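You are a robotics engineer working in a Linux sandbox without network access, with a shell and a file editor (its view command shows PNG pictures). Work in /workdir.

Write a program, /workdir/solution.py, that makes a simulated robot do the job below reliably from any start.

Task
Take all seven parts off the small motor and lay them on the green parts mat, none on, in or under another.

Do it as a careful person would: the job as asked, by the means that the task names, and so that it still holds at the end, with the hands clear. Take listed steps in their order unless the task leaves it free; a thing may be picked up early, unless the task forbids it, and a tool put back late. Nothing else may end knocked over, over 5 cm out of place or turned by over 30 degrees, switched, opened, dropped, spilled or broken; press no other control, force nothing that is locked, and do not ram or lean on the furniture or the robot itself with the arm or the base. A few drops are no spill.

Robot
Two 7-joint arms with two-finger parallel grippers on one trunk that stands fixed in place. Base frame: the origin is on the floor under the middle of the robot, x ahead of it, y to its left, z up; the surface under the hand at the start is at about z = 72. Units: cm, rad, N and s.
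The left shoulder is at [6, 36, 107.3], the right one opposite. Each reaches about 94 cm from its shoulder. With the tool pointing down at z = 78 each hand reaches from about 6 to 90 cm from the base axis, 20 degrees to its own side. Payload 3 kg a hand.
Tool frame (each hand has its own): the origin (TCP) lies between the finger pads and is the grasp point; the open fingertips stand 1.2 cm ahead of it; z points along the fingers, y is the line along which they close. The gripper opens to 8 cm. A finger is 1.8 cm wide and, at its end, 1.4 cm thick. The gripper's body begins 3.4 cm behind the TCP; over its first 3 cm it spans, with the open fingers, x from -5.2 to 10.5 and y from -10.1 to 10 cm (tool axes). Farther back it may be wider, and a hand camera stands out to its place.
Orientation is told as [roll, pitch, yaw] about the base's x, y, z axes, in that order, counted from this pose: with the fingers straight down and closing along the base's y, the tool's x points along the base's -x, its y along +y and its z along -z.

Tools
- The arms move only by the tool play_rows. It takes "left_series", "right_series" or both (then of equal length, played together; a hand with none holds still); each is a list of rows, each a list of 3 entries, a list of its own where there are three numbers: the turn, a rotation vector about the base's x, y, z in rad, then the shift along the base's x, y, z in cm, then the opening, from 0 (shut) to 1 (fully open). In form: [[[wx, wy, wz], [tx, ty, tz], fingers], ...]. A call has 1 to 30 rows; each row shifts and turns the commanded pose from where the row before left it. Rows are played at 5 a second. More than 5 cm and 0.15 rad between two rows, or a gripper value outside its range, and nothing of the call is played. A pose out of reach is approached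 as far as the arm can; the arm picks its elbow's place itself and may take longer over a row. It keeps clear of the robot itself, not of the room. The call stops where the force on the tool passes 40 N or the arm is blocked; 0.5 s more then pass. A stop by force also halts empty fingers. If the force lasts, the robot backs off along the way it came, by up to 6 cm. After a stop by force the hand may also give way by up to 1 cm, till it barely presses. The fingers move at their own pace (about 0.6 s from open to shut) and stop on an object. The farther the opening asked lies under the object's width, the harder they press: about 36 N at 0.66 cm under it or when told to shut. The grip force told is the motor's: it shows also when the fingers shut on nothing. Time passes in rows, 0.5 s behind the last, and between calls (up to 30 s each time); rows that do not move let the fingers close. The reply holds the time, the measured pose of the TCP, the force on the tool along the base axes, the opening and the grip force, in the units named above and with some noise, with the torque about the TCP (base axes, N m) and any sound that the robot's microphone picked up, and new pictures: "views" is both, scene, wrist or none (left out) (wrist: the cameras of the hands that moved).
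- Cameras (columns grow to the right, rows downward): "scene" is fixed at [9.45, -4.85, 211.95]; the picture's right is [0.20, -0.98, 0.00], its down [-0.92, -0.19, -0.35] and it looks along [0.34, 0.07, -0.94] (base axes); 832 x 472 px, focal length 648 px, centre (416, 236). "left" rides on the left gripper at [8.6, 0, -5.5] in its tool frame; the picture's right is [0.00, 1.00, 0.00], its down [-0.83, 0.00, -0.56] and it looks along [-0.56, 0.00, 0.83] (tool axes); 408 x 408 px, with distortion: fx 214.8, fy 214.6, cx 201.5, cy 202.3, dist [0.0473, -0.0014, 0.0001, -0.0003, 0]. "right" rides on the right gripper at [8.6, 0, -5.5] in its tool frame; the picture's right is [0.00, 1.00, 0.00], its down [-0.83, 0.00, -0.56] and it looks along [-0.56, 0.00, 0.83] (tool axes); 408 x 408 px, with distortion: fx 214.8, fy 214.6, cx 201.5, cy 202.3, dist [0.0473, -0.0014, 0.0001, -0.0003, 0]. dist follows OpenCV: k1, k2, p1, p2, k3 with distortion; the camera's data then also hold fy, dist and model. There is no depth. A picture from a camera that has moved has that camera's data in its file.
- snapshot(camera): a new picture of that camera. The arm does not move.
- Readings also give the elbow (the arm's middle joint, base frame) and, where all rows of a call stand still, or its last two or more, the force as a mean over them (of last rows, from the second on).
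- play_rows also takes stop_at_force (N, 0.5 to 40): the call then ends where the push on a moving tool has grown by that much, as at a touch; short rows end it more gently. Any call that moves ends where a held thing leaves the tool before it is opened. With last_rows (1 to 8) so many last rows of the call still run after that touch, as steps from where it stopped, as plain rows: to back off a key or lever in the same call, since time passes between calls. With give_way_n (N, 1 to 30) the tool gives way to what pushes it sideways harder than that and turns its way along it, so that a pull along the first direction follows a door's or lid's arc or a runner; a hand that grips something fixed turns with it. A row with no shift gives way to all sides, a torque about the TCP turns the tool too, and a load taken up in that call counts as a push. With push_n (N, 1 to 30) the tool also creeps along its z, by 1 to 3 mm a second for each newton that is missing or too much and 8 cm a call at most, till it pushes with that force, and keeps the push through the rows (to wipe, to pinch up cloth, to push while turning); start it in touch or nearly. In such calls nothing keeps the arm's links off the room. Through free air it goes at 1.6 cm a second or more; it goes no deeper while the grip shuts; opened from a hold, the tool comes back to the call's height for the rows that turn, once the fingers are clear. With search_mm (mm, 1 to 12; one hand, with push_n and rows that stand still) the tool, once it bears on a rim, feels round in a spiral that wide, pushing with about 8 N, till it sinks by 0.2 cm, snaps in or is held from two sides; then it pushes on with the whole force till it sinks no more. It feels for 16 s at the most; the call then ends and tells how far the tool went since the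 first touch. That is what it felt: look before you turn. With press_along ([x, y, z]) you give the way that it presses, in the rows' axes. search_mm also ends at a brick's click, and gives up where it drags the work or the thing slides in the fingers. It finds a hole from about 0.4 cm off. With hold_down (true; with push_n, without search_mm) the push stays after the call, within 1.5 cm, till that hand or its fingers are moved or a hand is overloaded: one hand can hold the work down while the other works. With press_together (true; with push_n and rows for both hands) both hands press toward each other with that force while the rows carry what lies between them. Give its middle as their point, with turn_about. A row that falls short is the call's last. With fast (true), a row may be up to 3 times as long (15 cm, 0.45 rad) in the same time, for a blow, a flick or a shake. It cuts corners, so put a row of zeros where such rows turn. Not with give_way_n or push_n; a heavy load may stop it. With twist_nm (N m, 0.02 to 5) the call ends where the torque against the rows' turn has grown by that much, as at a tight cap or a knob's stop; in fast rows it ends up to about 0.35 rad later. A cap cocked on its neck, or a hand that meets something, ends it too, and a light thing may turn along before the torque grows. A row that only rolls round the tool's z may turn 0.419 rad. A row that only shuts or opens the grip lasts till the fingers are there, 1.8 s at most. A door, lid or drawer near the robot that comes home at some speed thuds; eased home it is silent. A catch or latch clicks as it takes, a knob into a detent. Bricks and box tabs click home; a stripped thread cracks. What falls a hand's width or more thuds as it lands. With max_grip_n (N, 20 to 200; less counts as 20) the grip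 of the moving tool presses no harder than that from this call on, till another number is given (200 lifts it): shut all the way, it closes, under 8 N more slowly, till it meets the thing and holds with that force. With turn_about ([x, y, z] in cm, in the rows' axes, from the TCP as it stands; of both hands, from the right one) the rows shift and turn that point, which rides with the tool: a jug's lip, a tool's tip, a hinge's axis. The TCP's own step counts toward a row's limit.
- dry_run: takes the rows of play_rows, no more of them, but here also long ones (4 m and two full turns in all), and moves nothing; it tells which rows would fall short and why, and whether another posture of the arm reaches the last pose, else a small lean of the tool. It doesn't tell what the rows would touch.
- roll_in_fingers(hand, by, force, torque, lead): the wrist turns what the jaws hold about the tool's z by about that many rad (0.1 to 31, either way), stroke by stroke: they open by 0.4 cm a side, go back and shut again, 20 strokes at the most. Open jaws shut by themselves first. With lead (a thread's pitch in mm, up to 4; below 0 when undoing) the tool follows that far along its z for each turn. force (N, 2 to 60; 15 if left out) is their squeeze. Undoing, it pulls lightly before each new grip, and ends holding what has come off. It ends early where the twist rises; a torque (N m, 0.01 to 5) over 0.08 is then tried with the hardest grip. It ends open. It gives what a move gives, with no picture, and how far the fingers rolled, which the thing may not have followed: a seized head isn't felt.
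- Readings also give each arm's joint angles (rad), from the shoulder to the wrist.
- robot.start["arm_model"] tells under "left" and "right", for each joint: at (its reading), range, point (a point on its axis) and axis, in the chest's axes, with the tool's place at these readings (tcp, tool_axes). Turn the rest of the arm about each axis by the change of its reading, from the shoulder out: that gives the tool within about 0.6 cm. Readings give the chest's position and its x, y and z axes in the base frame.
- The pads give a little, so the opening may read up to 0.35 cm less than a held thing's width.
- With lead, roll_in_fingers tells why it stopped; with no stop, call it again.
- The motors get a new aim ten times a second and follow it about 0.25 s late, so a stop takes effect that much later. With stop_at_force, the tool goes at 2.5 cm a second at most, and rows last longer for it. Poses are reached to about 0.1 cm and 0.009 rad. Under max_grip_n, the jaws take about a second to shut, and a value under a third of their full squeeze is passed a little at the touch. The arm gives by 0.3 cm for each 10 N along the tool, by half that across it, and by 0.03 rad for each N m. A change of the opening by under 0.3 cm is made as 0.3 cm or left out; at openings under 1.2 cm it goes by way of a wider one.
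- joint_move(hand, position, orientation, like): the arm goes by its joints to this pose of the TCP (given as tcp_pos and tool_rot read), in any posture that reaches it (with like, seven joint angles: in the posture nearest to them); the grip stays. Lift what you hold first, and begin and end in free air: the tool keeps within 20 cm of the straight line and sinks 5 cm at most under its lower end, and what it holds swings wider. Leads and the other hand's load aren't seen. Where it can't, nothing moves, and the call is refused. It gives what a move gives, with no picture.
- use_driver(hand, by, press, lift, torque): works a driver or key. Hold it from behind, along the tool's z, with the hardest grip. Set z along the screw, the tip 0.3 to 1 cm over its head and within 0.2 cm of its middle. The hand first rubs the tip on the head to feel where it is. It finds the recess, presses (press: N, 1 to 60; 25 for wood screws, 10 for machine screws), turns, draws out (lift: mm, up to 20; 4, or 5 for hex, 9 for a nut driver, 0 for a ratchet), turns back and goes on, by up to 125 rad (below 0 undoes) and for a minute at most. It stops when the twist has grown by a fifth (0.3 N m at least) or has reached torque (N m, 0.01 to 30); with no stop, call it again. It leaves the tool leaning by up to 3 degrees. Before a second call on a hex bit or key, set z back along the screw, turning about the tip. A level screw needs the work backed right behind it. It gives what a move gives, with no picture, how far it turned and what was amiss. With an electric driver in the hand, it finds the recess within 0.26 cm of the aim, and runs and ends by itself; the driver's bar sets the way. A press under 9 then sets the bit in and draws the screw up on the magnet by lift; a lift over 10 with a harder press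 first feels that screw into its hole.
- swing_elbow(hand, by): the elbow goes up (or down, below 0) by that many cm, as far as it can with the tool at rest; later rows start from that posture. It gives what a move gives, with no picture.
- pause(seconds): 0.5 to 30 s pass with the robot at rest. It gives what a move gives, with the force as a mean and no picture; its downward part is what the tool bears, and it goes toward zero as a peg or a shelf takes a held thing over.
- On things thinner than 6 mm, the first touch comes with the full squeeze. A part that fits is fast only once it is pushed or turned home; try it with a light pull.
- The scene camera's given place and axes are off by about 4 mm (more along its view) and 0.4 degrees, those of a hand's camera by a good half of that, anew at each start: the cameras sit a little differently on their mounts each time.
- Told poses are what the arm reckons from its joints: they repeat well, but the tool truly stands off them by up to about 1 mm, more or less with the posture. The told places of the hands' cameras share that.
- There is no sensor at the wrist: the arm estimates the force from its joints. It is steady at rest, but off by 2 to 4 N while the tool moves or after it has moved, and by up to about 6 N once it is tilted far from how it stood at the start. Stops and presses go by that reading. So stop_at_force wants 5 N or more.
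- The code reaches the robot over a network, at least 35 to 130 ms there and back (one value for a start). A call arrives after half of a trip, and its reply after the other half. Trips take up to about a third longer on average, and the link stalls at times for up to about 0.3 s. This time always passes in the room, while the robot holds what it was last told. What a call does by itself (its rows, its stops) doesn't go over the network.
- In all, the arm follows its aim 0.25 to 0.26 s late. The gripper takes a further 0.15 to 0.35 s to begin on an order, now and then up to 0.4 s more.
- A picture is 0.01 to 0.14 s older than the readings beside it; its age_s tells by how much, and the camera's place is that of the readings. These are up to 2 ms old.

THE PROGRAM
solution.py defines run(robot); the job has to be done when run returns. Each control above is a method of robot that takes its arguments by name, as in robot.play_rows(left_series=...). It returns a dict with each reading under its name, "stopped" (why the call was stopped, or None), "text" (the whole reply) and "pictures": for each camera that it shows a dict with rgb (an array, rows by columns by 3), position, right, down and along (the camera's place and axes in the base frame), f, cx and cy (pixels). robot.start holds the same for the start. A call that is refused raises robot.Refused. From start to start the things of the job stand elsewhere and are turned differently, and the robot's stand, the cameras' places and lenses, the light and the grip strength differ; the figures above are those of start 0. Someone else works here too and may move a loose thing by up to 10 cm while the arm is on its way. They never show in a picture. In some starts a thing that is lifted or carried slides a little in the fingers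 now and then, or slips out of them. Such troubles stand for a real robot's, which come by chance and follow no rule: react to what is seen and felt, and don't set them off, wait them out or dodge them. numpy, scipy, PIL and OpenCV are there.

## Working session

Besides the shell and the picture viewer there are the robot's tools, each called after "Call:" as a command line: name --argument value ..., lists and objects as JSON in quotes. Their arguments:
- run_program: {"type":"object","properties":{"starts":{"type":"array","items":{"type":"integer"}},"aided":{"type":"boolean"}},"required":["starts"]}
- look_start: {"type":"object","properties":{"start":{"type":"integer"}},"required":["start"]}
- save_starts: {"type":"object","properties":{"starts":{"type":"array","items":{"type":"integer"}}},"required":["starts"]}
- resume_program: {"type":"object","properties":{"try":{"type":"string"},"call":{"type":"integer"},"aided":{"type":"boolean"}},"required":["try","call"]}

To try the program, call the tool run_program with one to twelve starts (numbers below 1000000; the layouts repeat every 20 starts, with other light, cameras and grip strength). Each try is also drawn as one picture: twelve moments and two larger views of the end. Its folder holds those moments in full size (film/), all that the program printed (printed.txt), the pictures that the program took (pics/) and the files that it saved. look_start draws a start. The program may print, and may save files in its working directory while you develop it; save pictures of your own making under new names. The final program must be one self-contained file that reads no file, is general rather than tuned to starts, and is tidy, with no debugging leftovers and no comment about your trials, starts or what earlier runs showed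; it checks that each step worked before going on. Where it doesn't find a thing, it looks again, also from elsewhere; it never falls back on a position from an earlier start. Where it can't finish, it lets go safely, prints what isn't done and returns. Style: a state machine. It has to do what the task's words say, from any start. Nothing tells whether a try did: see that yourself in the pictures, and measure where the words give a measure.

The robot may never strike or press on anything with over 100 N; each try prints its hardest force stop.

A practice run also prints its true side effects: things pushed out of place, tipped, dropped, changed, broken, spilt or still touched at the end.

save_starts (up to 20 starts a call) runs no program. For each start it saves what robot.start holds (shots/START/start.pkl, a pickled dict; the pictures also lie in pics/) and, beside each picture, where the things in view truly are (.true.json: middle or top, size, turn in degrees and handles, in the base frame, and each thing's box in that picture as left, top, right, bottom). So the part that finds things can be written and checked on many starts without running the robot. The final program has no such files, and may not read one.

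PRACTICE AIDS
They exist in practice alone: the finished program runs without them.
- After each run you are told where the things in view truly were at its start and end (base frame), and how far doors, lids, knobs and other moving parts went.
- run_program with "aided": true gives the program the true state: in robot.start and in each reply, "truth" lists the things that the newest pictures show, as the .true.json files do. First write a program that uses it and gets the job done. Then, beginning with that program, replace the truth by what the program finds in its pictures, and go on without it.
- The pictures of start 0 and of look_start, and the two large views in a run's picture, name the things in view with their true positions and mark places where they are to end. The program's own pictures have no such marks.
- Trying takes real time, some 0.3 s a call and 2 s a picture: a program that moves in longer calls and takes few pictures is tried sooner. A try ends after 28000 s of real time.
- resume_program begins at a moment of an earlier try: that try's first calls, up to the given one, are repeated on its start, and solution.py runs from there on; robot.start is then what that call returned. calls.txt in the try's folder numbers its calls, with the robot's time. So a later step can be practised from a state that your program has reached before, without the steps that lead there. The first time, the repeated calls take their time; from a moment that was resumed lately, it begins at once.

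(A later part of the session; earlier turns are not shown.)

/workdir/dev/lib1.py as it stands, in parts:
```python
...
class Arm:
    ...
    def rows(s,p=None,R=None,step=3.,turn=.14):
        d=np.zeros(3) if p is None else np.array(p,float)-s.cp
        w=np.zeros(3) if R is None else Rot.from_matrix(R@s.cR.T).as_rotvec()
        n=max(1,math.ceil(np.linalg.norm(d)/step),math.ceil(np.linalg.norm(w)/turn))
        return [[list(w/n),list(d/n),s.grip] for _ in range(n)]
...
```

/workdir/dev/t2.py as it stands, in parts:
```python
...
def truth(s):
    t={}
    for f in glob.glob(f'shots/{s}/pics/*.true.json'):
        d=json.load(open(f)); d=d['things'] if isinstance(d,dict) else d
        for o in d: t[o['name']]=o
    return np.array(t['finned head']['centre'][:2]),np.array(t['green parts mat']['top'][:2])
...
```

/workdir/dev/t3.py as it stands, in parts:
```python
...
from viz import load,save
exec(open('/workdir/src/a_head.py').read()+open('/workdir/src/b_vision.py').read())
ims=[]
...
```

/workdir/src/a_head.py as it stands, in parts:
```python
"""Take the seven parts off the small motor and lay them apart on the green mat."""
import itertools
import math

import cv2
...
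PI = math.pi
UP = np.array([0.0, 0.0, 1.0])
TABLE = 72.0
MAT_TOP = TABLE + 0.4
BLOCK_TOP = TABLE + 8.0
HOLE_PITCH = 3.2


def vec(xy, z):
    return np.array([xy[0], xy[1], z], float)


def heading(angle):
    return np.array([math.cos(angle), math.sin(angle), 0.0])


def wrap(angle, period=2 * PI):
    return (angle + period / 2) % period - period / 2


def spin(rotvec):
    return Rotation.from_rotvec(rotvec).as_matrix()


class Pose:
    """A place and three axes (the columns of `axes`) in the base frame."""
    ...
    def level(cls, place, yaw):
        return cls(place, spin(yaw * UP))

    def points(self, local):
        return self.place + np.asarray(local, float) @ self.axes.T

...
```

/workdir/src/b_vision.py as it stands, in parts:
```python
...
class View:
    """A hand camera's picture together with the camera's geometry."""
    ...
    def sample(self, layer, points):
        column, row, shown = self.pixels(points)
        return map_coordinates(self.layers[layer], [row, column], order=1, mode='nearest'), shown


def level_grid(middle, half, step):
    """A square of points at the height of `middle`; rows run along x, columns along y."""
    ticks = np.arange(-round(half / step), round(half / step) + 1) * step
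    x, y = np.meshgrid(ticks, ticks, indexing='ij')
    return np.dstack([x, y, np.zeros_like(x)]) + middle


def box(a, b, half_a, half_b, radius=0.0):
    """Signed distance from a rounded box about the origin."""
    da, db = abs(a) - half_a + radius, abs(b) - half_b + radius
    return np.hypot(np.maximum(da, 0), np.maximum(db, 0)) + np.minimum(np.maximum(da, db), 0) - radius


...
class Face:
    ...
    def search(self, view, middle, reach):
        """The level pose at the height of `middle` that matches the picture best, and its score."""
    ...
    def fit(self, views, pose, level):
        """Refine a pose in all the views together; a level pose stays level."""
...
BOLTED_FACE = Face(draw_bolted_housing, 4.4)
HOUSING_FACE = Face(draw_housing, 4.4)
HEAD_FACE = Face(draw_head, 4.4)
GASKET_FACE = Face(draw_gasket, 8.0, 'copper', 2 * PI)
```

View /tmp/a.png

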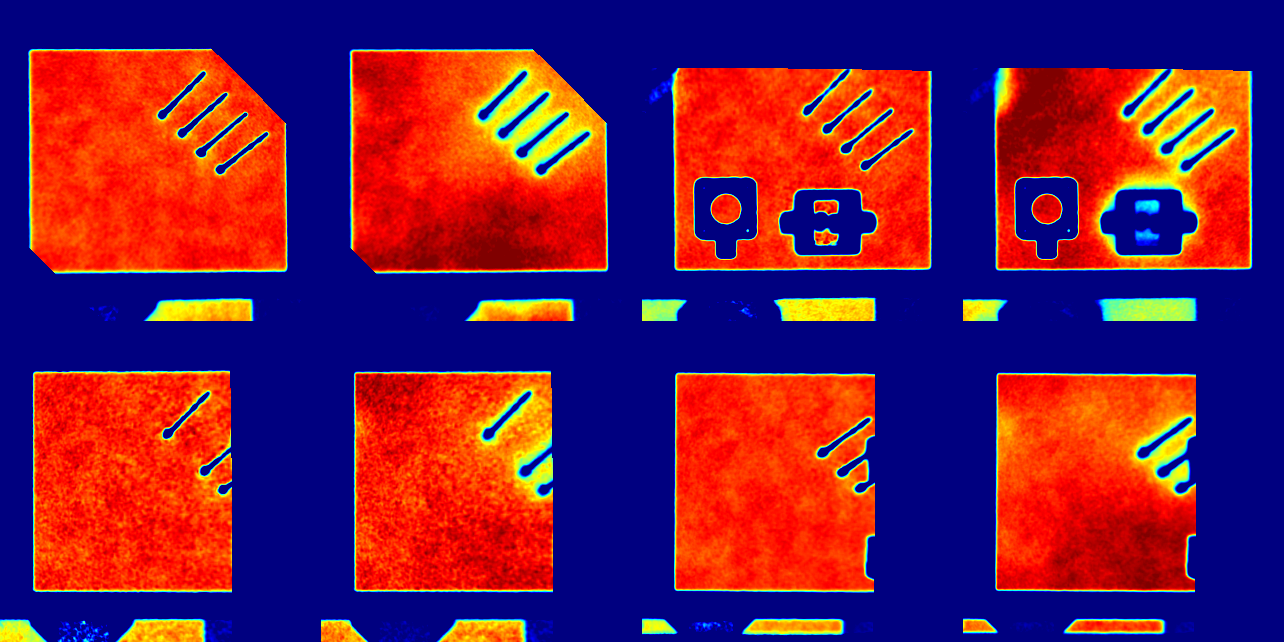

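```bash
cd /workdir; cat > src/c_parts.py <<'EOF'


# ---------------------------------------------------------------- the parts

@dataclass(eq=False)
class Grip:
    """A way to hold a part, in the frame of the part's top face."""
    place: tuple
    approach: tuple
    closing: tuple
    opening: float
    width: float
    force: float = 50


@dataclass(eq=False)
class Part:
    name: str
    slot: tuple  # its favoured place on the mat, from the mat's middle
    outline: tuple  # the corners (a0, b0, a1, b1) of what it covers
    height: float
    seat: float = 0  # the height of its top face on the motor
    face: Face = None
    grips: tuple = ()


DOWN, A, B = (0, 0, -1), (1, 0, 0), (0, 1, 0)
BOLT = Part('bolt', (1, -12), (-5.2, -0.9, 5.2, 0.9), 1.7)
HOUSING = Part('cam housing', (-9.5, -3), (-4.4, -6.4, 4.4, 6.4), 3.2, BLOCK_TOP + 7.8, HOUSING_FACE,
               [Grip((side * 3.85, 0, -0.9), DOWN, A, 2.1, 1.0) for side in (-1, 1)])
HEAD = Part('finned head', (6, 10.5), (-7.4, -5.4, 7.4, 5.4), 4.45, BLOCK_TOP + 4.6, HEAD_FACE,
            [Grip((lean * 0.05, side * 3.45, 0), (lean * 0.565, 0, -0.825), B, 2.8, 2.2)
             for side in (-1, 1) for lean in (-1, 1)])
GASKET = Part('gasket', (-7.5, 11.5), (-7.2, -4.4, 4.4, 4.4), 0.15, BLOCK_TOP + 0.15, GASKET_FACE,
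              [Grip((-6.4, 0, 0.6), DOWN, B, 3.8, 2.6, 20)])
PARTS = [BOLT] * 4 + [HOUSING, HEAD, GASKET]


class Mat:
    """The mat as one picture shows it: where it lies and what lies on it."""

    SIZE = (33.0, 38.0)
    STEP = 0.2

    @classmethod
    def find(cls, view, reach):
        grid = level_grid(vec(view.place, MAT_TOP), reach, cls.STEP)
        green, shown = view.sample('green', grid)
        count, labels, stats, _ = cv2.connectedComponentsWithStats(np.uint8((green > 0.12) & shown))
        for label in range(1, count):
            if stats[label, cv2.CC_STAT_AREA] * cls.STEP ** 2 > 0.4 * np.prod(cls.SIZE):
                middle, size, degrees = cv2.minAreaRect(np.float32(grid[labels == label][:, :2]))
                yaw = math.radians(degrees) + (PI / 2 if size[0] > size[1] else 0)
                if np.allclose(sorted(size), cls.SIZE, atol=1.5):
                    return cls(view, Pose.level(vec(middle, MAT_TOP), wrap(yaw, PI)))
        return None

    def __init__(self, view, pose):
        self.pose = pose
        local = level_grid(np.zeros(3), max(self.SIZE) / 2 + 1, self.STEP)
        self.grid = pose.points(local)
        margin = -box(local[..., 0], local[..., 1], self.SIZE[0] / 2, self.SIZE[1] / 2)
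        inside = margin > 0.4
        green, shown = view.sample('green', self.grid)
        copper = view.sample('copper', self.grid)[0]
        covered = inside & (~shown | (green < 0.5 * np.median(green[inside])))
        self.free = inside.copy()
        self.things = []
        for contour in cv2.findContours(np.uint8(covered), cv2.RETR_EXTERNAL, cv2.CHAIN_APPROX_SIMPLE)[0]:
            area = cv2.contourArea(contour) * self.STEP ** 2
            if area < 1.5:
                continue
            mask = cv2.drawContours(np.zeros(inside.shape, np.uint8), [contour], 0, 1, -1) > 0
            self.free &= ~mask
            width, length = sorted(np.multiply(cv2.minAreaRect(contour)[1], self.STEP))
            if margin[mask].min() < 0.4 + self.STEP:
                continue
            if area < 14 and width < 2.3 and 8 < length < 11:
                self.things.append(('bolt', mask))
            elif area > 35:
                self.things.append(('gasket' if np.median(copper[mask]) > 0.3 else 'casting', mask))

    def missing(self):
        """The parts that don't lie by themselves on the mat, in the order in which they come off."""
        kinds = [kind for kind, _ in self.things]
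        return ([BOLT] * (4 - kinds.count('bolt')) + [HOUSING, HEAD][kinds.count('casting'):]
                + [GASKET][kinds.count('gasket'):])

    def spot(self, outline, yaw, favoured):
        """Where to lay a part: near the favoured place, with room all round its outline."""
        room = cv2.distanceTransform(np.uint8(self.free), cv2.DIST_L2, 5) * self.STEP
        patch = level_grid(np.zeros(3), 10, self.STEP) @ spin((yaw - self.pose.yaw) * UP)
        shape = ((patch[..., :2] >= outline[:2]) & (patch[..., :2] <= outline[2:])).all(axis=-1)
        room = cv2.erode(room, np.uint8(shape), borderValue=0)
        away = np.linalg.norm(self.grid - self.pose.points([*favoured, 0]), axis=-1)
        best = np.unravel_index((np.minimum(room, 2.0) - 0.02 * away).argmax(), room.shape)
        if room[best] < 0.3:
            raise Trouble('there is no room on the mat')
        return self.grid[best]

    def covered_near(self, point, radius):
        near = np.linalg.norm(self.grid[..., :2] - point[:2], axis=-1) < radius
        return any((mask & near).any() for _, mask in self.things)
EOF
cat > src/d_arm.py <<'EOF'


# ---------------------------------------------------------------- the arms

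TOOL_DOWN = np.diag([-1.0, 1.0, -1.0])
CAMERA_IN_TOOL = np.array([8.6, 0.0, -5.5])
FINGERTIP = 1.3
WIDE = 8.0


def tool_axes(angles):
    return Rotation.from_euler('xyz', angles).as_matrix() @ TOOL_DOWN


def facing(yaw, pitch=0.0):
    return np.array([0.0, pitch, yaw])


class Path:
    """Rows for one arm, built leg by leg from where it stands."""

    def __init__(self, arm):
        self.arm, self.rows = arm, []
        self.place, self.angles = arm.place, arm.angles

    def add(self, turn, shift):
        self.rows.append([np.asarray(turn, float).tolist(), np.asarray(shift, float).tolist(), self.arm.opening / WIDE])
        return self

    def to(self, place, angles=None, step=4.0):
        angles = self.angles if angles is None else angles
        shift = place - self.place
        count = math.ceil(max(1, np.linalg.norm(shift) / step, np.abs(angles - self.angles).sum() / 0.145))
        axes = [tool_axes(between) for between in np.linspace(self.angles, angles, count + 1)]
        for before, after in zip(axes, axes[1:]):
            self.add(Rotation.from_matrix(after @ before.T).as_rotvec(), shift / count)
        self.place, self.angles = place, angles
        return self

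    def rise(self, height, step=4.0):
        return self.to(self.place + height * UP, step=step)

    def roll(self, yaw):
        """Turn the upright tool about its own axis."""
        turn = yaw - self.angles[2]
        count = math.ceil(max(1, abs(turn) / 0.41))
        for _ in range(count):
            self.add(turn / count * UP, np.zeros(3))
        self.angles = self.angles + turn * UP
        return self

    def fingers(self, opening):
        self.arm.opening = opening
        return self.add(np.zeros(3), np.zeros(3))

    def attempt(self, **options):
        """Play the rows; tell why they were stopped, or None."""
        for first in range(0, len(self.rows), 30):
            series = {self.arm.side + '_series': self.rows[first:first + 30]}
            reply = self.arm.robot.play_rows(**series, **options)
            self.arm.read(reply)
            if reply['stopped']:
                return reply['stopped']
        return None

    def play(self, **options):
        """Play rows that have to arrive."""
        stopped = self.attempt(**options)
        if stopped or np.linalg.norm(self.arm.place - self.place) > 1.0:
            raise Trouble(stopped or 'the hand fell short')


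class Arm:
    def __init__(self, robot, side):
        self.robot, self.side = robot, side
        self.sign = 1 if side == 'left' else -1
        self.shoulder = np.array([6.0, 36.0 * self.sign, 107.3])
        self.camera_offset = np.zeros(3)
        self.opening = WIDE
        self.read(robot.start)

    def read(self, reply):
        """Take in the readings; the yaw is counted on with the wrist's winding."""
        self.place = np.array(reply[self.side + '_tcp_pos'], float)
        self.joints = np.array(reply[self.side + '_joint angles'], float)
        self.width = reply[self.side + '_gripper_width']
        roll, pitch, yaw = reply[self.side + '_tool_rot']
        wound = self.bearing(self.place) + self.sign * self.joints[6]
        self.angles = np.array([roll, pitch, wound + wrap(yaw - wound)])

    def bearing(self, place):
        return math.atan2(place[1] - self.shoulder[1], place[0] - self.shoulder[0])

    def easy_yaw(self, place):
        """The yaw at which the wrist is in the middle of its range."""
        return self.bearing(place) - self.sign * PI / 4

    def path(self):
        return Path(self)

    def straighten(self):
        """In free air: bring the elbow back over the line from the shoulder to the hand."""
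        if abs(self.joints[2]) > 0.35:
            bearing = self.bearing(self.place)
            like = self.joints.copy()
            like[[0, 2, 4, 6]] = -self.sign * bearing, 0, 0, self.sign * (self.angles[2] - bearing)
            with contextlib.suppress(self.robot.Refused):
                self.read(self.robot.joint_move(hand=self.side, position=self.place.tolist(),
                                                orientation=wrap(self.angles).tolist(), like=like.tolist()))

    def view(self):
        return View(self.robot.snapshot(camera=self.side)['pictures'][self.side], self.camera_offset)
EOF
cat > src/e_job.py <<'EOF'


# ---------------------------------------------------------------- the job

SAFE_HEIGHT = TABLE + 25
SCAN_PLACES = [(52, 5), (52, 25), (52, -12), (66, 8), (38, 8)]
GOOD_MATCH = 0.68

STROKE = math.radians(240)
RISE_PER_STROKE = 0.083
BOLT_LENGTH = 8.9  # from where the fingers hold it to its tip


class Job:
    """The state machine: each state is a method that returns the next state."""

    def __init__(self, robot):
        self.robot = robot
        self.arm, self.idle = Arm(robot, 'left'), Arm(robot, 'right')
        self.motor = self.mat = self.part = self.target = None
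        self.missing = PARTS
        self.troubles = 0

    def run(self):
        state = self.prepare
        while state:
            try:
                state = state()
            except (Trouble, self.robot.Refused) as trouble:
                print('Trouble:', trouble)
                self.troubles += 1
                state = self.back_off if self.troubles < 6 else self.give_up

    # ------------------------------------------------------------ moving and looking

    def travel(self, place, angles, opening=None):
        """Take the empty hand somewhere, passing above everything on the table."""
        path = self.arm.path()
        if np.linalg.norm(place[:2] - path.place[:2]) > 6 and path.place[2] < SAFE_HEIGHT:
            path.to(vec(path.place, SAFE_HEIGHT))
        if opening is not None:
            path.fingers(opening)
        if place[2] < path.place[2] - 4 or abs(angles[2] - path.angles[2]) > 0.5:
            above = vec(place, max(place[2], min(path.place[2], SAFE_HEIGHT)))
            path.to(above, facing(path.angles[2])).roll(angles[2]).play()
            self.arm.straighten()
            path = self.arm.path()
        path.to(place, angles).play()

    def look_down(self, xy, height):
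        """A wide view from straight above."""
        angles = facing(-PI, 0.36)
        self.travel(vec(xy, height) - tool_axes(angles) @ CAMERA_IN_TOOL, angles, WIDE)
        return self.arm.view()

    def look_twice(self, point):
        """Two close views from opposite sides, so that the camera's own errors cancel."""
        place, views = point + 10 * UP, []
        yaws = self.arm.easy_yaw(place) + np.array([-PI / 2, PI / 2])
        for yaw in sorted(yaws, key=lambda yaw: abs(yaw - self.arm.angles[2])):
            self.travel(place, facing(yaw), WIDE)
            views.append(self.arm.view())
        return views

    @staticmethod
    def measure(face, views, near):
        """The level pose of a face close to `near` in each view; None if it isn't there."""
        poses = []
        for view in views:
            pose = face.search(view, near, 4)[1]
            score, pose = face.fit([view], pose, level=True) if pose else (0, None)
            if score < GOOD_MATCH or abs(pose.place[2] - near[2]) > 1.0:
                return None
            poses.append(pose)
        return poses if np.linalg.norm(poses[0].place - poses[1].place) < 1.5 else None

    @staticmethod
    def middle(face, poses, height):
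        yaw = poses[0].yaw + wrap(poses[1].yaw - poses[0].yaw, face.period) / 2
        return Pose.level(vec((poses[0].place + poses[1].place) / 2, height), yaw)

    # ------------------------------------------------------------ states

    def prepare(self):
        """Put the idle arm out of the way."""
        parked = self.idle.shoulder + [49, 0, 19]
        self.idle.path().to(vec(self.idle.place, parked[2])).to(parked, facing(0)).play()
        return self.find_work

    def find_work(self):
        """Look over the table from one place after another till the motor and the mat are found."""
        for xy in SCAN_PLACES:
            view = self.look_down(xy, TABLE + 50)
            self.mat = self.mat or Mat.find(view, 50)
            if not self.motor:
                pose = BOLTED_FACE.search(view, vec(view.place, HOUSING.seat), 28)[1]
                score, pose = BOLTED_FACE.fit([view], pose, level=True)
                self.motor = pose if score > GOOD_MATCH else None
            if self.motor and self.mat:
                return self.check_mat
        raise Trouble('the motor or the mat was not found')

    def check_mat(self):
        """See what lies on the mat, and choose the next part by that."""
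        mat = Mat.find(self.look_down(self.mat.pose.points([0, 7, 0]), MAT_TOP + 44), 40)
        if not mat:
            self.mat = None
            return self.find_work
        self.mat, self.missing = mat, mat.missing()
        if not self.missing:
            return self.finish
        self.part = self.missing[0]
        return self.find_bolt if self.part is BOLT else self.find_part

    def find_bolt(self):
        """Measure the motor and see which bolts it still has."""
        near = vec(self.motor.place, HOUSING.seat)
        views = self.look_twice(near)
        poses = self.measure(BOLTED_FACE, views, near) or self.measure(HOUSING_FACE, views, near)
        if not poses:
            raise Trouble('the top of the motor was not recognised')
        self.motor = self.middle(BOLTED_FACE, poses, HOUSING.seat)
        self.motor = Pose.level(self.motor.place, wrap(self.motor.yaw, PI))
        self.arm.camera_offset += np.mean([(self.motor.place - pose.place) @ view.axes
                                           for view, pose in zip(views, poses)], axis=0)
        bolts = [hole for hole in HOLES if np.mean([has_bolt(*seen, self.motor.points(hole) - self.motor.place)
                                                    for seen in zip(views, poses)]) > 0.45]
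        if len(bolts) < self.missing.count(BOLT):
            return self.find_stray
        self.target = self.motor.points(bolts[0])
        return self.unscrew

    def unscrew(self):
        """Turn the bolt's head stroke by stroke, till it follows a light pull."""
        arm, head = self.arm, self.target + 1.5 * UP
        flats = self.motor.yaw + PI / 3 * round((arm.easy_yaw(head) - STROKE / 2 - self.motor.yaw) / (PI / 3))
        self.travel(vec(head, SAFE_HEIGHT), facing(flats), 2.6)
        arm.straighten()
        arm.path().to(head + 1.7 * UP, facing(flats)).play()
        arm.path().to(head, step=0.5).play(stop_at_force=8)
        for stroke in range(1, 20):
            start = arm.place
            stopped = arm.path().fingers(0).roll(flats + STROKE).rise(0.45).fingers(0).attempt(max_grip_n=50)
            if not stopped and arm.width < 1.0:
                raise Trouble('the fingers missed the bolt')
            if not stopped and arm.place[2] - start[2] > 0.33:
                return self.draw_bolt
            path = arm.path()
            if not stopped:
                path.rise(RISE_PER_STROKE * (stroke <= 10) - 0.45)
            path.fingers(2.6).roll(flats).attempt()
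            seat = head + RISE_PER_STROKE * min(stroke, 10) * UP
            if np.linalg.norm(arm.place - seat) > 0.15:
                arm.path().to(seat, facing(flats), step=0.5).play(stop_at_force=8)
        raise Trouble('the bolt does not come free')

    def draw_bolt(self):
        """Take the loose bolt by its flange and draw it out of the motor."""
        arm = self.arm
        path = arm.path().to(self.target + 2.35 * UP).fingers(2.9).roll(-PI)
        path.to(self.target + 1.55 * UP, facing(-PI), step=0.4).play()
        arm.path().fingers(0).play()
        if not 1.1 < arm.width < 1.9:
            raise Trouble('the fingers missed the loose bolt')
        arm.path().rise(1.5, step=0.4).play(stop_at_force=8)
        arm.path().rise(9.5, step=2).play()
        return self.lay_bolt

    def lay_bolt(self):
        """Set the bolt's tip on the mat and let the bolt swivel flat between the fingers."""
        arm = self.arm
        favoured = np.add(BOLT.slot, 2.85 * (4 - self.missing.count(BOLT)))
        yaw = arm.bearing(self.mat.pose.points([*favoured, 0]))
        ahead = heading(yaw)
        tip = self.mat.spot(BOLT.outline, yaw, favoured) + 4.7 * ahead + 0.7 * UP
        pitch = 0.7
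        arc = [tip + BOLT_LENGTH * (math.sin(slope) * UP - math.cos(slope) * ahead)
               for slope in np.linspace(PI / 2 - pitch, 0.12, 9)]
        clear = vec(self.motor.place + 14 * unit(self.mat.pose.place - vec(self.motor.place, MAT_TOP)), arm.place[2] - 1)
        path = arm.path().to(clear).to(arc[0] + 2.5 * UP, facing(yaw - PI, pitch)).to(arc[0], step=1.3)
        for point in arc[1:]:
            path.to(point)
        path.play()
        arm.path().to(vec(arc[-1], MAT_TOP + 1.1), step=0.25).attempt(stop_at_force=8)
        arm.path().fingers(2.8).play()
        arm.path().rise(4).play()
        return self.check_mat

    def find_part(self):
        """Measure the part where it sits on the motor."""
        near = vec(self.motor.place, self.part.seat)
        poses = self.measure(self.part.face, self.look_twice(near), near)
        if not poses:
            return self.find_stray
        self.target = self.middle(self.part.face, poses, self.part.seat)
        return self.grasp

    def grasp(self):
        arm, options = self.arm, []
        for grip in self.part.grips:
            place = self.target.points(grip.place)
            for closing in np.array([grip.closing, np.negative(grip.closing)]):
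                axes = self.target.axes @ np.array([np.cross(closing, grip.approach), closing, grip.approach]).T
                angles = Rotation.from_matrix(axes @ TOOL_DOWN).as_euler('xyz')
                easy = arm.easy_yaw(place)
                angles[2] = easy + wrap(angles[2] - easy)
                cost = np.linalg.norm((place - 20 * axes[:, 2] - arm.shoulder)[:2]) + abs(angles[2] - easy) - 10 * axes[2, 0]
                options.append((cost, grip, place, angles))
        _, self.grip, place, angles = min(options, key=lambda option: option[0])
        self.travel(place + 3 * UP, angles, self.grip.opening)
        arm.path().to(place + 1.5 * UP, step=0.5).play(stop_at_force=6)
        arm.path().to(place, step=0.25).attempt(stop_at_force=6)
        arm.path().fingers(0).play(max_grip_n=self.grip.force)
        if abs(arm.width - self.grip.width) > 0.5:
            raise Trouble(f'the fingers missed the {self.part.name}')
        return self.lay_part

    def lay_part(self):
        """Carry the part to a free spot, as low as the things on the way allow, and set it down."""
        arm, part = self.arm, self.part
        offset = vec(arm.place - self.target.place, 0)
        hang = max(arm.place[2] - self.target.place[2] + part.height, FINGERTIP)
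        spot = self.mat.spot(part.outline, self.target.yaw, part.slot)
        start = vec(self.target.place, MAT_TOP)
        line = np.linspace(start, spot, math.ceil(np.linalg.norm(spot - start) / 3) + 1)
        lifted = arm.place[2] + 2.5
        heights = [lifted if np.linalg.norm(point[:2] - self.motor.place[:2]) < 17 else
                   MAT_TOP + hang + (6.5 if self.mat.covered_near(point, 6) else 2.0) for point in line]
        path = arm.path().rise(2.5, step=1.25)
        for point, height in zip(line[1:], np.maximum.accumulate(heights[::-1])[-2::-1]):
            path.to(vec(point + offset, max(height, path.place[2] - 3)), step=4.5)
        path.to(spot + offset + (hang + 1.5) * UP, step=3).play()
        arm.path().rise(-2.5, step=0.3).attempt(stop_at_force=8)
        arm.path().fingers(self.grip.opening).play()
        arm.path().rise(4, step=2).play()
        return self.check_mat

    def find_stray(self):
        return self.give_up

    def back_off(self):
        self.arm.path().fingers(min(max(self.arm.width + 1, 2.5), WIDE)).attempt()
        self.arm.path().to(vec(self.arm.place, max(self.arm.place[2], SAFE_HEIGHT)), step=2).attempt()
        return self.check_mat if self.mat and self.motor else self.find_work

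    def give_up(self):
        print('Not done. Not lying by itself on the mat:', ', '.join(part.name for part in self.missing))

    def finish(self):
        print('All seven parts lie apart on the mat.')


def run(robot):
    Job(robot).run()
EOF
python - <<'EOF'
import re
p='/workdir/src/a_head.py'; s=open(p).read()
s=s.replace("import itertools\nimport math\n","import contextlib\nimport itertools\nimport math\nfrom dataclasses import dataclass\n")
s=s.replace("HOLE_PITCH = 3.2\n","HOLE_PITCH = 3.2\nHOLES = [(a, b, 0) for b in (-HOLE_PITCH, HOLE_PITCH) for a in (-HOLE_PITCH, HOLE_PITCH)]\n\n\nclass Trouble(Exception):\n    \"\"\"A step did not work.\"\"\"\n")
s=s.replace("def heading(","def unit(vector):\n    return vector / np.linalg.norm(vector)\n\n\ndef heading(")
open(p,'w').write(s)
p='/workdir/src/b_vision.py'; s=open(p).read()
s+='''

def has_bolt(view, pose, hole):
    """The dark share of the housing's face round a hole: a bolt's flange covers most of it."""
    face = view.sample('light', pose.points(HOUSING_FACE.points[HOUSING_FACE.values > 0]))[0]
    disc = level_grid(np.zeros(3), 0.9, 0.1)
    disc = disc[np.linalg.norm(disc, axis=-1) < 0.9]
    return np.mean(view.sample('light', pose.place + hole + disc)[0] < np.median(face) - 0.6)
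'''
open(p,'w').write(s)
EOF
cat > dev/proxy.py <<'EOF'


# ================= development only
import time as _time, traceback as _tb
_LOG=open('log.txt','w',buffering=1)
def log(*a): print(*a,file=_LOG)
np.set_printoptions(precision=2,suppress=True,linewidth=200)
_SHORT={'black head bolt':'bolt','short cam housing':'housing','finned head':'head','copper head gasket':'gasket'}
class Proxy:
    def __init__(s,robot):
        s.r=robot; s.Refused=robot.Refused; s.n=0; s.truth={}; s.shown={}; s.last={}
        s.start=dict(robot.start)
        if 'left_tcp_pos' not in s.start: s.start.update(robot.pause(seconds=.5))
        s.note(s.start,quiet=False)
    def note(s,r,quiet=False):
        t=r.get('truth')
        if not t: return
        t=t['things'] if isinstance(t,dict) else t
        new={}
        for o in t: new.setdefault(_SHORT.get(o['name'],o['name']),[]).append(o)
        s.truth.update(new)
        for k,os in new.items():
            for o in os:
                c=np.array(o.get('centre',o.get('top')),float); key=np.r_[c,(o.get('tilt') or 0)/10]
                if not any(np.linalg.norm(key-e)<.3 for e in s.shown.setdefault(k,[])):
                    s.shown[k].append(key); log('      TRUE',k,c,'yaw',o.get('yaw'),'tilt',o.get('tilt'))
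    def __getattr__(s,name):
        def call(**k):
            try: r=getattr(s.r,name)(**k)
            except s.Refused as e: log('   REFUSED',name,str(e)[:200]); raise
            s.n+=1; s.last.update(r)
            side='right' if 'right_series' in k or k.get('hand')=='right' else 'left'
            if name=='snapshot': log(f'  [{s.n}] snap',k['camera'])
            elif name!='dry_run':
                L=s.last; rows=len(k.get(side+'_series',[]))
                snd=' '.join(l for l in r['text'].split('\n') if l.startswith('sound'))
                log(f"  [{s.n}] t={L['time_s']:.1f} {side[0]} {name[:5]}{rows} p={np.array(L[side+'_tcp_pos'])} a={np.array(L[side+'_tool_rot'])} w={L[side+'_gripper_width']} F={np.round(L[side+'_ft_force'],0)} q367={np.array(L[side+'_joint angles'])[[2,5,6]]} {snd}"+(f" STOP={r['stopped'][:100]}" if r.get('stopped') else ''))
            s.note(r); return r
        return call
def _trace(cls,name,show=None):
    raw=cls.__dict__[name]; f=raw.__func__ if isinstance(raw,(staticmethod,classmethod)) else raw
    def g(*a,**k):
        if show is None: log('==',name, getattr(getattr(a[0],'part',None),'name',''))
        t=_time.process_time()
        try: r=f(*a,**k)
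        except Trouble as e:
            if show is None: log('   TROUBLE',e)
            raise
        if show: log('   ',name,show(a,r),f'{_time.process_time()-t:.1f}s')
        return r
    g.__name__=name
    setattr(cls,name,type(raw)(g) if isinstance(raw,(staticmethod,classmethod)) else g)
def _P(p): return 'None' if p is None else f'{p.place} yaw {math.degrees(p.yaw):.1f} tilt {math.degrees(p.tilt):.0f}'
EOF
cat > dev/hooks.py <<'EOF'
for _n in 'prepare find_work check_mat find_bolt unscrew draw_bolt lay_bolt find_part grasp lay_part back_off give_up finish'.split(): _trace(Job,_n)
_trace(Face,'fit',lambda a,r:f'{r[0]:.2f} {_P(r[1])}')
_trace(Mat,'find',lambda a,r:'None' if r is None else _P(r.pose)+' '+str([(k,r.grid[m].mean(0)[:2].round(1).tolist(),round(m.sum()*.04)) for k,m in r.things]))
_trace(Mat,'spot',lambda a,r:str(r))
_hb=has_bolt
def has_bolt(*a):
    r=_hb(*a); log(f'    has_bolt {r:.2f}'); return r
def _stray(self):
    log('== STRAY',self.part.name)
    u=unit(self.mat.pose.place-vec(self.motor.place,MAT_TOP))
    for d in (0,12,28): self.look_down(self.motor.place+d*u,TABLE+40)
    k={BOLT:'bolt',HOUSING:'housing',HEAD:'head',GASKET:'gasket'}[self.part]
    if k!='bolt' and k in self.robot.truth:
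        c=np.array(self.robot.truth[k][0]['centre'],float); c[2]=max(c[2],84); self.look_twice(c)
    log('RESULT stray',self.part.name,[(o['centre'],o['yaw'],o.get('tilt')) for o in self.robot.truth.get(k,[])])
    return self.give_up
Job.find_stray=_stray
def run(robot):
    try: Job(Proxy(robot)).run()
    except Exception: log(_tb.format_exc()); raise
EOF
cat > dev/build.sh <<'EOF'
#!/bin/bash
cd /workdir
if [ "$1" = final ]; then cat src/?_*.py > solution.py; else cat src/?_*.py dev/proxy.py dev/hooks.py $1 > solution.py; fi
python -m py_compile solution.py && wc -l solution.py
EOF
chmod +x dev/build.sh; dev/build.sh; cd /tmp && python -c "
exec(open('/workdir/solution.py').read())"; grep -h -i "sound\|thud" /workdir/runs/016_start8/log.txt | head -5
```

```text
757 solution.py
```

Call:
run_program --starts '[20,21,22,23,24,25,26,27,28,29,30,31]' --aided true

```text
start 20: the program ran to its end; ended at 571 s after 240 calls; force stops 0; side effects: none; picture: runs/020_start20/film.png
truly, at the start (base frame, cm): green parts mat top [56.6, -15.5, 72.4], turned -90.0 degrees; copper head gasket middle [57.2, 17.0, 80.1], turned -90.0 degrees; finned head middle [58.6, 17.0, 82.4], turned -90.0 degrees; short cam housing middle [58.6, 17.0, 86.2], turned -90.0 degrees; black head bolt middle [55.4, 20.2, 84.0], turned -90.0 degrees; black head bolt middle [55.4, 13.8, 84.0], turned -90.0 degrees; black head bolt middle [61.8, 20.2, 84.0], turned -90.0 degrees; black head bolt middle [61.8, 13.8, 84.0], turned -90.0 degrees; tee socket wrench middle [55.6, 38.0, 78.0], turned 0.0 degrees
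truly, at the end (base frame, cm): green parts mat top [56.6, -15.5, 72.4], turned -90.0 degrees; copper head gasket middle [47.8, -4.0, 72.5], turned -91.0 degrees; finned head middle [62.8, -4.9, 74.6], turned -90.0 degrees; short cam housing middle [47.2, -18.4, 74.0], turned -89.0 degrees; black head bolt middle [63.7, -22.0, 73.0], turned 49.0 degrees; black head bolt middle [58.0, -27.6, 73.0], turned 43.0 degrees; black head bolt middle [66.5, -19.0, 73.0], turned 52.0 degrees; black head bolt middle [60.7, -24.7, 73.0], turned 46.0 degrees
All seven parts lie apart on the mat.

start 21: the program ran to its end; ended at 558 s after 236 calls; force stops 0; side effects: none; picture: runs/020_start21/film.png
truly, at the start (base frame, cm): green parts mat top [61.6, -15.5, 72.4], turned -90.0 degrees; copper head gasket middle [62.2, 17.0, 80.1], turned -90.0 degrees; finned head middle [63.6, 17.0, 82.4], turned -90.0 degrees; short cam housing middle [63.6, 17.0, 86.2], turned -90.0 degrees; black head bolt middle [60.4, 20.2, 84.0], turned -90.0 degrees; black head bolt middle [60.4, 13.8, 84.0], turned -90.0 degrees; black head bolt middle [66.8, 20.2, 84.0], turned -90.0 degrees; black head bolt middle [66.8, 13.8, 84.0], turned -90.0 degrees; tee socket wrench middle [60.6, 38.0, 78.0], turned 0.0 degrees
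truly, at the end (base frame, cm): green parts mat top [61.6, -15.5, 72.4], turned -90.0 degrees; copper head gasket middle [52.6, -6.1, 72.5], turned -90.0 degrees; finned head middle [67.5, -4.9, 74.6], turned -90.0 degrees; short cam housing middle [51.9, -18.5, 74.0], turned -90.0 degrees; black head bolt middle [68.3, -22.0, 73.0], turned 52.0 degrees; black head bolt middle [62.5, -27.9, 73.0], turned 46.0 degrees; black head bolt middle [71.4, -19.1, 73.0], turned 54.0 degrees; black head bolt middle [65.5, -24.9, 73.0], turned 49.0 degrees
All seven parts lie apart on the mat.

start 22: the program ran to its end; ended at 552 s after 243 calls; force stops 1, the hardest at 40 N; side effects: none; picture: runs/020_start22/film.png
truly, at the start (base frame, cm): green parts mat top [46.6, -10.5, 72.4], turned -90.0 degrees; copper head gasket middle [47.2, 22.0, 80.1], turned -90.0 degrees; finned head middle [48.6, 22.0, 82.4], turned -90.0 degrees; short cam housing middle [48.6, 22.0, 86.2], turned -90.0 degrees; black head bolt middle [45.4, 25.2, 84.0], turned -90.0 degrees; black head bolt middle [45.4, 18.8, 84.0], turned -90.0 degrees; black head bolt middle [51.8, 25.2, 84.0], turned -90.0 degrees; black head bolt middle [51.8, 18.8, 84.0], turned -90.0 degrees; tee socket wrench middle [45.6, 43.0, 78.0], turned 0.0 degrees; leaflet middle [76.7, 14.0, 85.3], turned -95.0 degrees
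truly, at the end (base frame, cm): green parts mat top [46.6, -10.5, 72.4], turned -90.0 degrees; copper head gasket middle [37.6, 1.1, 72.5], turned -89.0 degrees; finned head middle [52.4, 0.3, 74.6], turned -90.0 degrees; short cam housing middle [37.1, -13.4, 74.0], turned -90.0 degrees; black head bolt middle [53.6, -16.9, 73.0], turned 47.0 degrees; black head bolt middle [47.5, -22.4, 73.0], turned 39.0 degrees; black head bolt middle [56.5, -13.9, 73.0], turned 50.0 degrees; black head bolt middle [50.2, -19.9, 73.0], turned 41.0 degrees
Trouble: stopped in row 4 (left hand): the force on the tool changed by as much as was asked; the commanded pose now lies on the row's line, as far along as the tool got
All seven parts lie apart on the mat.

start 23: the program ran to its end; ended at 544 s after 231 calls; force stops 1, the hardest at 40 N; side effects: none; picture: runs/020_start23/film.png
truly, at the start (base frame, cm): green parts mat top [51.6, -10.5, 72.4], turned -90.0 degrees; finned head middle [53.6, 22.0, 82.4], turned -90.0 degrees; short cam housing middle [53.6, 22.0, 86.2], turned -90.0 degrees; black head bolt middle [50.4, 25.2, 84.0], turned -90.0 degrees; black head bolt middle [50.4, 18.8, 84.0], turned -90.0 degrees; black head bolt middle [56.8, 25.2, 84.0], turned -90.0 degrees; black head bolt middle [56.8, 18.8, 84.0], turned -90.0 degrees; tee socket wrench middle [50.6, 43.0, 78.0], turned 0.0 degrees; leaflet middle [77.2, 23.4, 85.3], turned -82.0 degrees
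truly, at the end (base frame, cm): green parts mat top [51.6, -10.5, 72.4], turned -90.0 degrees; copper head gasket middle [42.7, 2.3, 72.5], turned -90.0 degrees; finned head middle [57.6, 0.3, 74.6], turned -90.0 degrees; short cam housing middle [42.2, -13.3, 74.0], turned -89.0 degrees; black head bolt middle [58.4, -17.0, 73.0], turned 48.0 degrees; black head bolt middle [52.9, -22.6, 73.0], turned 33.0 degrees; black head bolt middle [61.3, -13.9, 73.0], turned 52.0 degrees; black head bolt middle [55.8, -19.9, 73.0], turned 46.0 degrees
All seven parts lie apart on the mat.

start 24: the program ran to its end; ended at 525 s after 225 calls; force stops 0; side effects: none; picture: runs/020_start24/film.png
truly, at the start (base frame, cm): green parts mat top [46.6, -15.5, 72.4], turned -90.0 degrees; copper head gasket middle [47.2, 17.0, 80.1], turned -90.0 degrees; finned head middle [48.6, 17.0, 82.4], turned -90.0 degrees; short cam housing middle [48.6, 17.0, 86.2], turned -90.0 degrees; black head bolt middle [45.4, 20.2, 84.0], turned -90.0 degrees; black head bolt middle [45.4, 13.8, 84.0], turned -90.0 degrees; black head bolt middle [51.8, 20.2, 84.0], turned -90.0 degrees; black head bolt middle [51.8, 13.8, 84.0], turned -90.0 degrees; tee socket wrench middle [45.6, 38.0, 78.0], turned 0.0 degrees; leaflet middle [72.7, 23.1, 85.3], turned -84.0 degrees
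truly, at the end (base frame, cm): green parts mat top [46.6, -15.5, 72.4], turned -90.0 degrees; copper head gasket middle [37.5, -4.2, 72.5], turned -89.0 degrees; finned head middle [52.5, -5.0, 74.6], turned -90.0 degrees; short cam housing middle [37.0, -18.6, 74.0], turned -89.0 degrees; black head bolt middle [53.5, -22.4, 73.0], turned 42.0 degrees; black head bolt middle [47.4, -27.6, 73.0], turned 36.0 degrees; black head bolt middle [56.1, -19.3, 73.0], turned 44.0 degrees; black head bolt middle [50.4, -25.1, 73.0], turned 39.0 degrees
All seven parts lie apart on the mat.

start 25: the program ran to its end; ended at 252 s after 129 calls; force stops 0; side effects: sg bolt1 is still touched; picture: runs/020_start25/film.png
truly, at the start (base frame, cm): green parts mat top [46.6, -10.5, 72.4], turned -90.0 degrees; copper head gasket middle [47.2, 22.0, 80.1], turned -90.0 degrees; finned head middle [48.6, 22.0, 82.4], turned -90.0 degrees; short cam housing middle [48.6, 22.0, 86.2], turned -90.0 degrees; black head bolt middle [45.4, 25.2, 84.0], turned -90.0 degrees; black head bolt middle [45.4, 18.8, 84.0], turned -90.0 degrees; black head bolt middle [51.8, 25.2, 84.0], turned -90.0 degrees; black head bolt middle [51.8, 18.8, 84.0], turned -90.0 degrees; tee socket wrench middle [45.6, 43.0, 78.0], turned 0.0 degrees; leaflet middle [73.9, 25.1, 85.3], turned -86.0 degrees
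truly, at the end (base frame, cm): green parts mat top [46.6, -10.5, 72.4], turned -90.0 degrees; finned head middle [48.6, 22.0, 82.4], turned -90.0 degrees; short cam housing middle [48.6, 22.0, 86.2], turned -90.0 degrees; black head bolt middle [45.4, 25.2, 84.0], turned -90.0 degrees; black head bolt middle [45.4, 18.8, 84.8], turned 153.0 degrees; black head bolt middle [51.8, 25.2, 84.0], turned -90.0 degrees; black head bolt middle [51.8, 18.8, 84.0], turned -90.0 degrees; tee socket wrench middle [45.6, 43.0, 78.0], turned 0.0 degrees; leaflet middle [73.9, 25.1, 85.3], turned -86.0 degrees
Trouble: stopped in row 3 (left hand): the force on the tool changed by as much as was asked; the commanded pose now lies on the row's line, as far along as the tool got
Trouble: stopped in row 2 (left hand): the force on the tool changed by as much as was asked; the commanded pose now lies on the row's line, as far along as the tool got
Trouble: stopped in row 2 (left hand): the force on the tool changed by as much as was asked; the commanded pose now lies on the row's line, as far along as the tool got
Trouble: stopped in row 2 (left hand): the force on the tool changed by as much as was asked; the commanded pose now lies on the row's line, as far along as the tool got
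Trouble: stopped in row 2 (left hand): the force on the tool changed by as much as was asked; the commanded pose now lies on the row's line, as far along as the tool got
Trouble: stopped in row 2 (left hand): the force on the tool changed by as much as was asked; the commanded pose now lies on the row's line, as far along as the tool got
Not done. Not lying by itself on the mat: bolt, bolt, bolt, bolt, cam housing, finned head, gasket

start 26: the program ran to its end; ended at 535 s after 229 calls; force stops 1, the hardest at 40 N; side effects: none; picture: runs/020_start26/film.png
truly, at the start (base frame, cm): green parts mat top [46.6, -10.5, 72.4], turned -90.0 degrees; copper head gasket middle [47.2, 22.0, 80.1], turned -90.0 degrees; finned head middle [48.6, 22.0, 82.4], turned -90.0 degrees; short cam housing middle [48.6, 22.0, 86.2], turned -90.0 degrees; black head bolt middle [45.4, 25.2, 84.0], turned -90.0 degrees; black head bolt middle [45.4, 18.8, 84.0], turned -90.0 degrees; black head bolt middle [51.8, 25.2, 84.0], turned -90.0 degrees; black head bolt middle [51.8, 18.8, 84.0], turned -90.0 degrees; tee socket wrench middle [45.6, 43.0, 78.0], turned 0.0 degrees; leaflet middle [72.4, 30.6, 85.3], turned -103.0 degrees
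truly, at the end (base frame, cm): green parts mat top [46.6, -10.5, 72.4], turned -90.0 degrees; copper head gasket middle [38.0, -0.6, 72.5], turned -89.0 degrees; finned head middle [52.8, -0.1, 74.6], turned -90.0 degrees; short cam housing middle [37.1, -13.5, 74.0], turned -89.0 degrees; black head bolt middle [53.4, -17.0, 73.0], turned 45.0 degrees; black head bolt middle [47.6, -22.7, 73.0], turned 39.0 degrees; black head bolt middle [56.5, -14.2, 73.0], turned 50.0 degrees; black head bolt middle [50.6, -20.1, 73.0], turned 40.0 degrees
All seven parts lie apart on the mat.

start 27: the program ran to its end; ended at 528 s after 228 calls; force stops 0; side effects: none; picture: runs/020_start27/film.png
truly, at the start (base frame, cm): green parts mat top [51.6, -15.5, 72.4], turned -90.0 degrees; copper head gasket middle [52.2, 17.0, 80.1], turned -90.0 degrees; finned head middle [53.6, 17.0, 82.4], turned -90.0 degrees; short cam housing middle [53.6, 17.0, 86.2], turned -90.0 degrees; black head bolt middle [50.4, 20.2, 84.0], turned -90.0 degrees; black head bolt middle [50.4, 13.8, 84.0], turned -90.0 degrees; black head bolt middle [56.8, 20.2, 84.0], turned -90.0 degrees; black head bolt middle [56.8, 13.8, 84.0], turned -90.0 degrees; tee socket wrench middle [50.6, 38.0, 78.0], turned 0.0 degrees; leaflet middle [82.7, 18.7, 85.3], turned -93.0 degrees
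truly, at the end (base frame, cm): green parts mat top [51.6, -15.5, 72.4], turned -90.0 degrees; copper head gasket middle [42.7, -6.0, 72.5], turned -90.0 degrees; finned head middle [57.5, -5.0, 74.6], turned -90.0 degrees; short cam housing middle [41.9, -18.5, 74.0], turned -89.0 degrees; black head bolt middle [58.5, -22.1, 73.0], turned 46.0 degrees; black head bolt middle [52.3, -27.6, 73.0], turned 38.0 degrees; black head bolt middle [61.3, -19.0, 73.0], turned 49.0 degrees; black head bolt middle [55.4, -24.7, 73.0], turned 44.0 degrees
All seven parts lie apart on the mat.

start 28: the program ran to its end; ended at 551 s after 239 calls; force stops 0; side effects: none; picture: runs/020_start28/film.png
truly, at the start (base frame, cm): green parts mat top [56.6, -20.5, 72.4], turned -90.0 degrees; copper head gasket middle [57.2, 12.0, 80.1], turned -90.0 degrees; finned head middle [58.6, 12.0, 82.4], turned -90.0 degrees; short cam housing middle [58.6, 12.0, 86.2], turned -90.0 degrees; black head bolt middle [55.4, 15.2, 84.0], turned -90.0 degrees; black head bolt middle [55.4, 8.8, 84.0], turned -90.0 degrees; black head bolt middle [61.8, 15.2, 84.0], turned -90.0 degrees; black head bolt middle [61.8, 8.8, 84.0], turned -90.0 degrees; tee socket wrench middle [55.6, 33.0, 78.0], turned 0.0 degrees; leaflet middle [85.4, 18.2, 85.3], turned -89.0 degrees
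truly, at the end (base frame, cm): green parts mat top [56.6, -20.5, 72.4], turned -90.0 degrees; copper head gasket middle [47.7, -9.1, 72.5], turned -90.0 degrees; finned head middle [62.7, -10.0, 74.6], turned -91.0 degrees; short cam housing middle [47.0, -23.5, 74.0], turned -89.0 degrees; black head bolt middle [63.5, -27.0, 73.0], turned 46.0 degrees; black head bolt middle [57.7, -32.5, 73.0], turned 41.0 degrees; black head bolt middle [66.3, -24.1, 73.0], turned 49.0 degrees; black head bolt middle [60.5, -29.7, 73.0], turned -140.0 degrees
All seven parts lie apart on the mat.

start 29: the program ran to its end; ended at 565 s after 243 calls; force stops 0; side effects: none; picture: runs/020_start29/film.png
truly, at the start (base frame, cm): green parts mat top [41.6, -15.5, 72.4], turned -90.0 degrees; copper head gasket middle [42.2, 17.0, 80.1], turned -90.0 degrees; finned head middle [43.6, 17.0, 82.4], turned -90.0 degrees; short cam housing middle [43.6, 17.0, 86.2], turned -90.0 degrees; black head bolt middle [40.4, 20.2, 84.0], turned -90.0 degrees; black head bolt middle [40.4, 13.8, 84.0], turned -90.0 degrees; black head bolt middle [46.8, 20.2, 84.0], turned -90.0 degrees; black head bolt middle [46.8, 13.8, 84.0], turned -90.0 degrees; tee socket wrench middle [40.6, 38.0, 78.0], turned 0.0 degrees; leaflet middle [73.2, 19.4, 85.3], turned -92.0 degrees
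truly, at the end (base frame, cm): green parts mat top [41.6, -15.5, 72.4], turned -90.0 degrees; copper head gasket middle [42.5, 17.1, 80.1], turned -89.0 degrees; finned head middle [49.3, -3.8, 74.6], turned -89.0 degrees; short cam housing middle [36.1, -7.8, 74.0], turned -82.0 degrees; black head bolt middle [48.3, -22.3, 73.0], turned 40.0 degrees; black head bolt middle [42.3, -28.0, 73.0], turned 34.0 degrees; black head bolt middle [51.2, -19.2, 73.0], turned 43.0 degrees; black head bolt middle [45.5, -25.2, 73.0], turned 37.0 degrees; leaflet middle [73.2, 19.4, 85.3], turned -92.0 degrees
Trouble: stopped in row 4 (left hand): the force on the tool changed by as much as was asked; the commanded pose now lies on the row's line, as far along as the tool got
Trouble: stopped in row 13 (left hand): the held thing left the tool; the commanded pose is now the measured one
Not done. Not lying by itself on the mat: finned head, gasket

start 30: the program ran to its end; ended at 542 s after 224 calls; force stops 0; side effects: none; picture: runs/020_start30/film.png
truly, at the start (base frame, cm): green parts mat top [46.6, -25.5, 72.4], turned -90.0 degrees; copper head gasket middle [47.2, 7.0, 80.1], turned -90.0 degrees; finned head middle [48.6, 7.0, 82.4], turned -90.0 degrees; short cam housing middle [48.6, 7.0, 86.2], turned -90.0 degrees; black head bolt middle [45.4, 10.2, 84.0], turned -90.0 degrees; black head bolt middle [45.4, 3.8, 84.0], turned -90.0 degrees; black head bolt middle [51.8, 10.2, 84.0], turned -90.0 degrees; black head bolt middle [51.8, 3.8, 84.0], turned -90.0 degrees; tee socket wrench middle [45.6, 28.0, 78.0], turned 0.0 degrees; leaflet middle [74.5, 12.5, 85.3], turned -79.0 degrees
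truly, at the end (base frame, cm): green parts mat top [46.6, -25.5, 72.4], turned -90.0 degrees; copper head gasket middle [37.7, -14.3, 72.5], turned -90.0 degrees; finned head middle [52.6, -15.0, 74.6], turned -90.0 degrees; short cam housing middle [37.0, -28.6, 74.0], turned -89.0 degrees; black head bolt middle [53.5, -32.3, 73.0], turned 38.0 degrees; black head bolt middle [47.9, -37.9, 73.0], turned 35.0 degrees; black head bolt middle [56.3, -29.1, 73.0], turned 42.0 degrees; black head bolt middle [50.6, -35.1, 73.0], turned 37.0 degrees
All seven parts lie apart on the mat.

start 31: the program ran to its end; ended at 542 s after 229 calls; force stops 0; side effects: none; picture: runs/020_start31/film.png
truly, at the start (base frame, cm): green parts mat top [51.6, -10.5, 72.4], turned -90.0 degrees; copper head gasket middle [52.2, 22.0, 80.1], turned -90.0 degrees; finned head middle [53.6, 22.0, 82.4], turned -90.0 degrees; short cam housing middle [53.6, 22.0, 86.2], turned -90.0 degrees; black head bolt middle [50.4, 25.2, 84.0], turned -90.0 degrees; black head bolt middle [50.4, 18.8, 84.0], turned -90.0 degrees; black head bolt middle [56.8, 25.2, 84.0], turned -90.0 degrees; black head bolt middle [56.8, 18.8, 84.0], turned -90.0 degrees; tee socket wrench middle [50.6, 43.0, 78.0], turned 0.0 degrees
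truly, at the end (base frame, cm): green parts mat top [51.6, -10.5, 72.4], turned -90.0 degrees; copper head gasket middle [42.5, 1.1, 72.5], turned -89.0 degrees; finned head middle [57.9, -0.1, 74.6], turned -90.0 degrees; short cam housing middle [41.8, -13.4, 74.0], turned -90.0 degrees; black head bolt middle [58.4, -16.9, 73.0], turned 48.0 degrees; black head bolt middle [52.5, -22.3, 73.0], turned 42.0 degrees; black head bolt middle [61.4, -14.0, 73.0], turned 52.0 degrees; black head bolt middle [55.5, -19.8, 73.0], turned 46.0 degrees
All seven parts lie apart on the mat.
```

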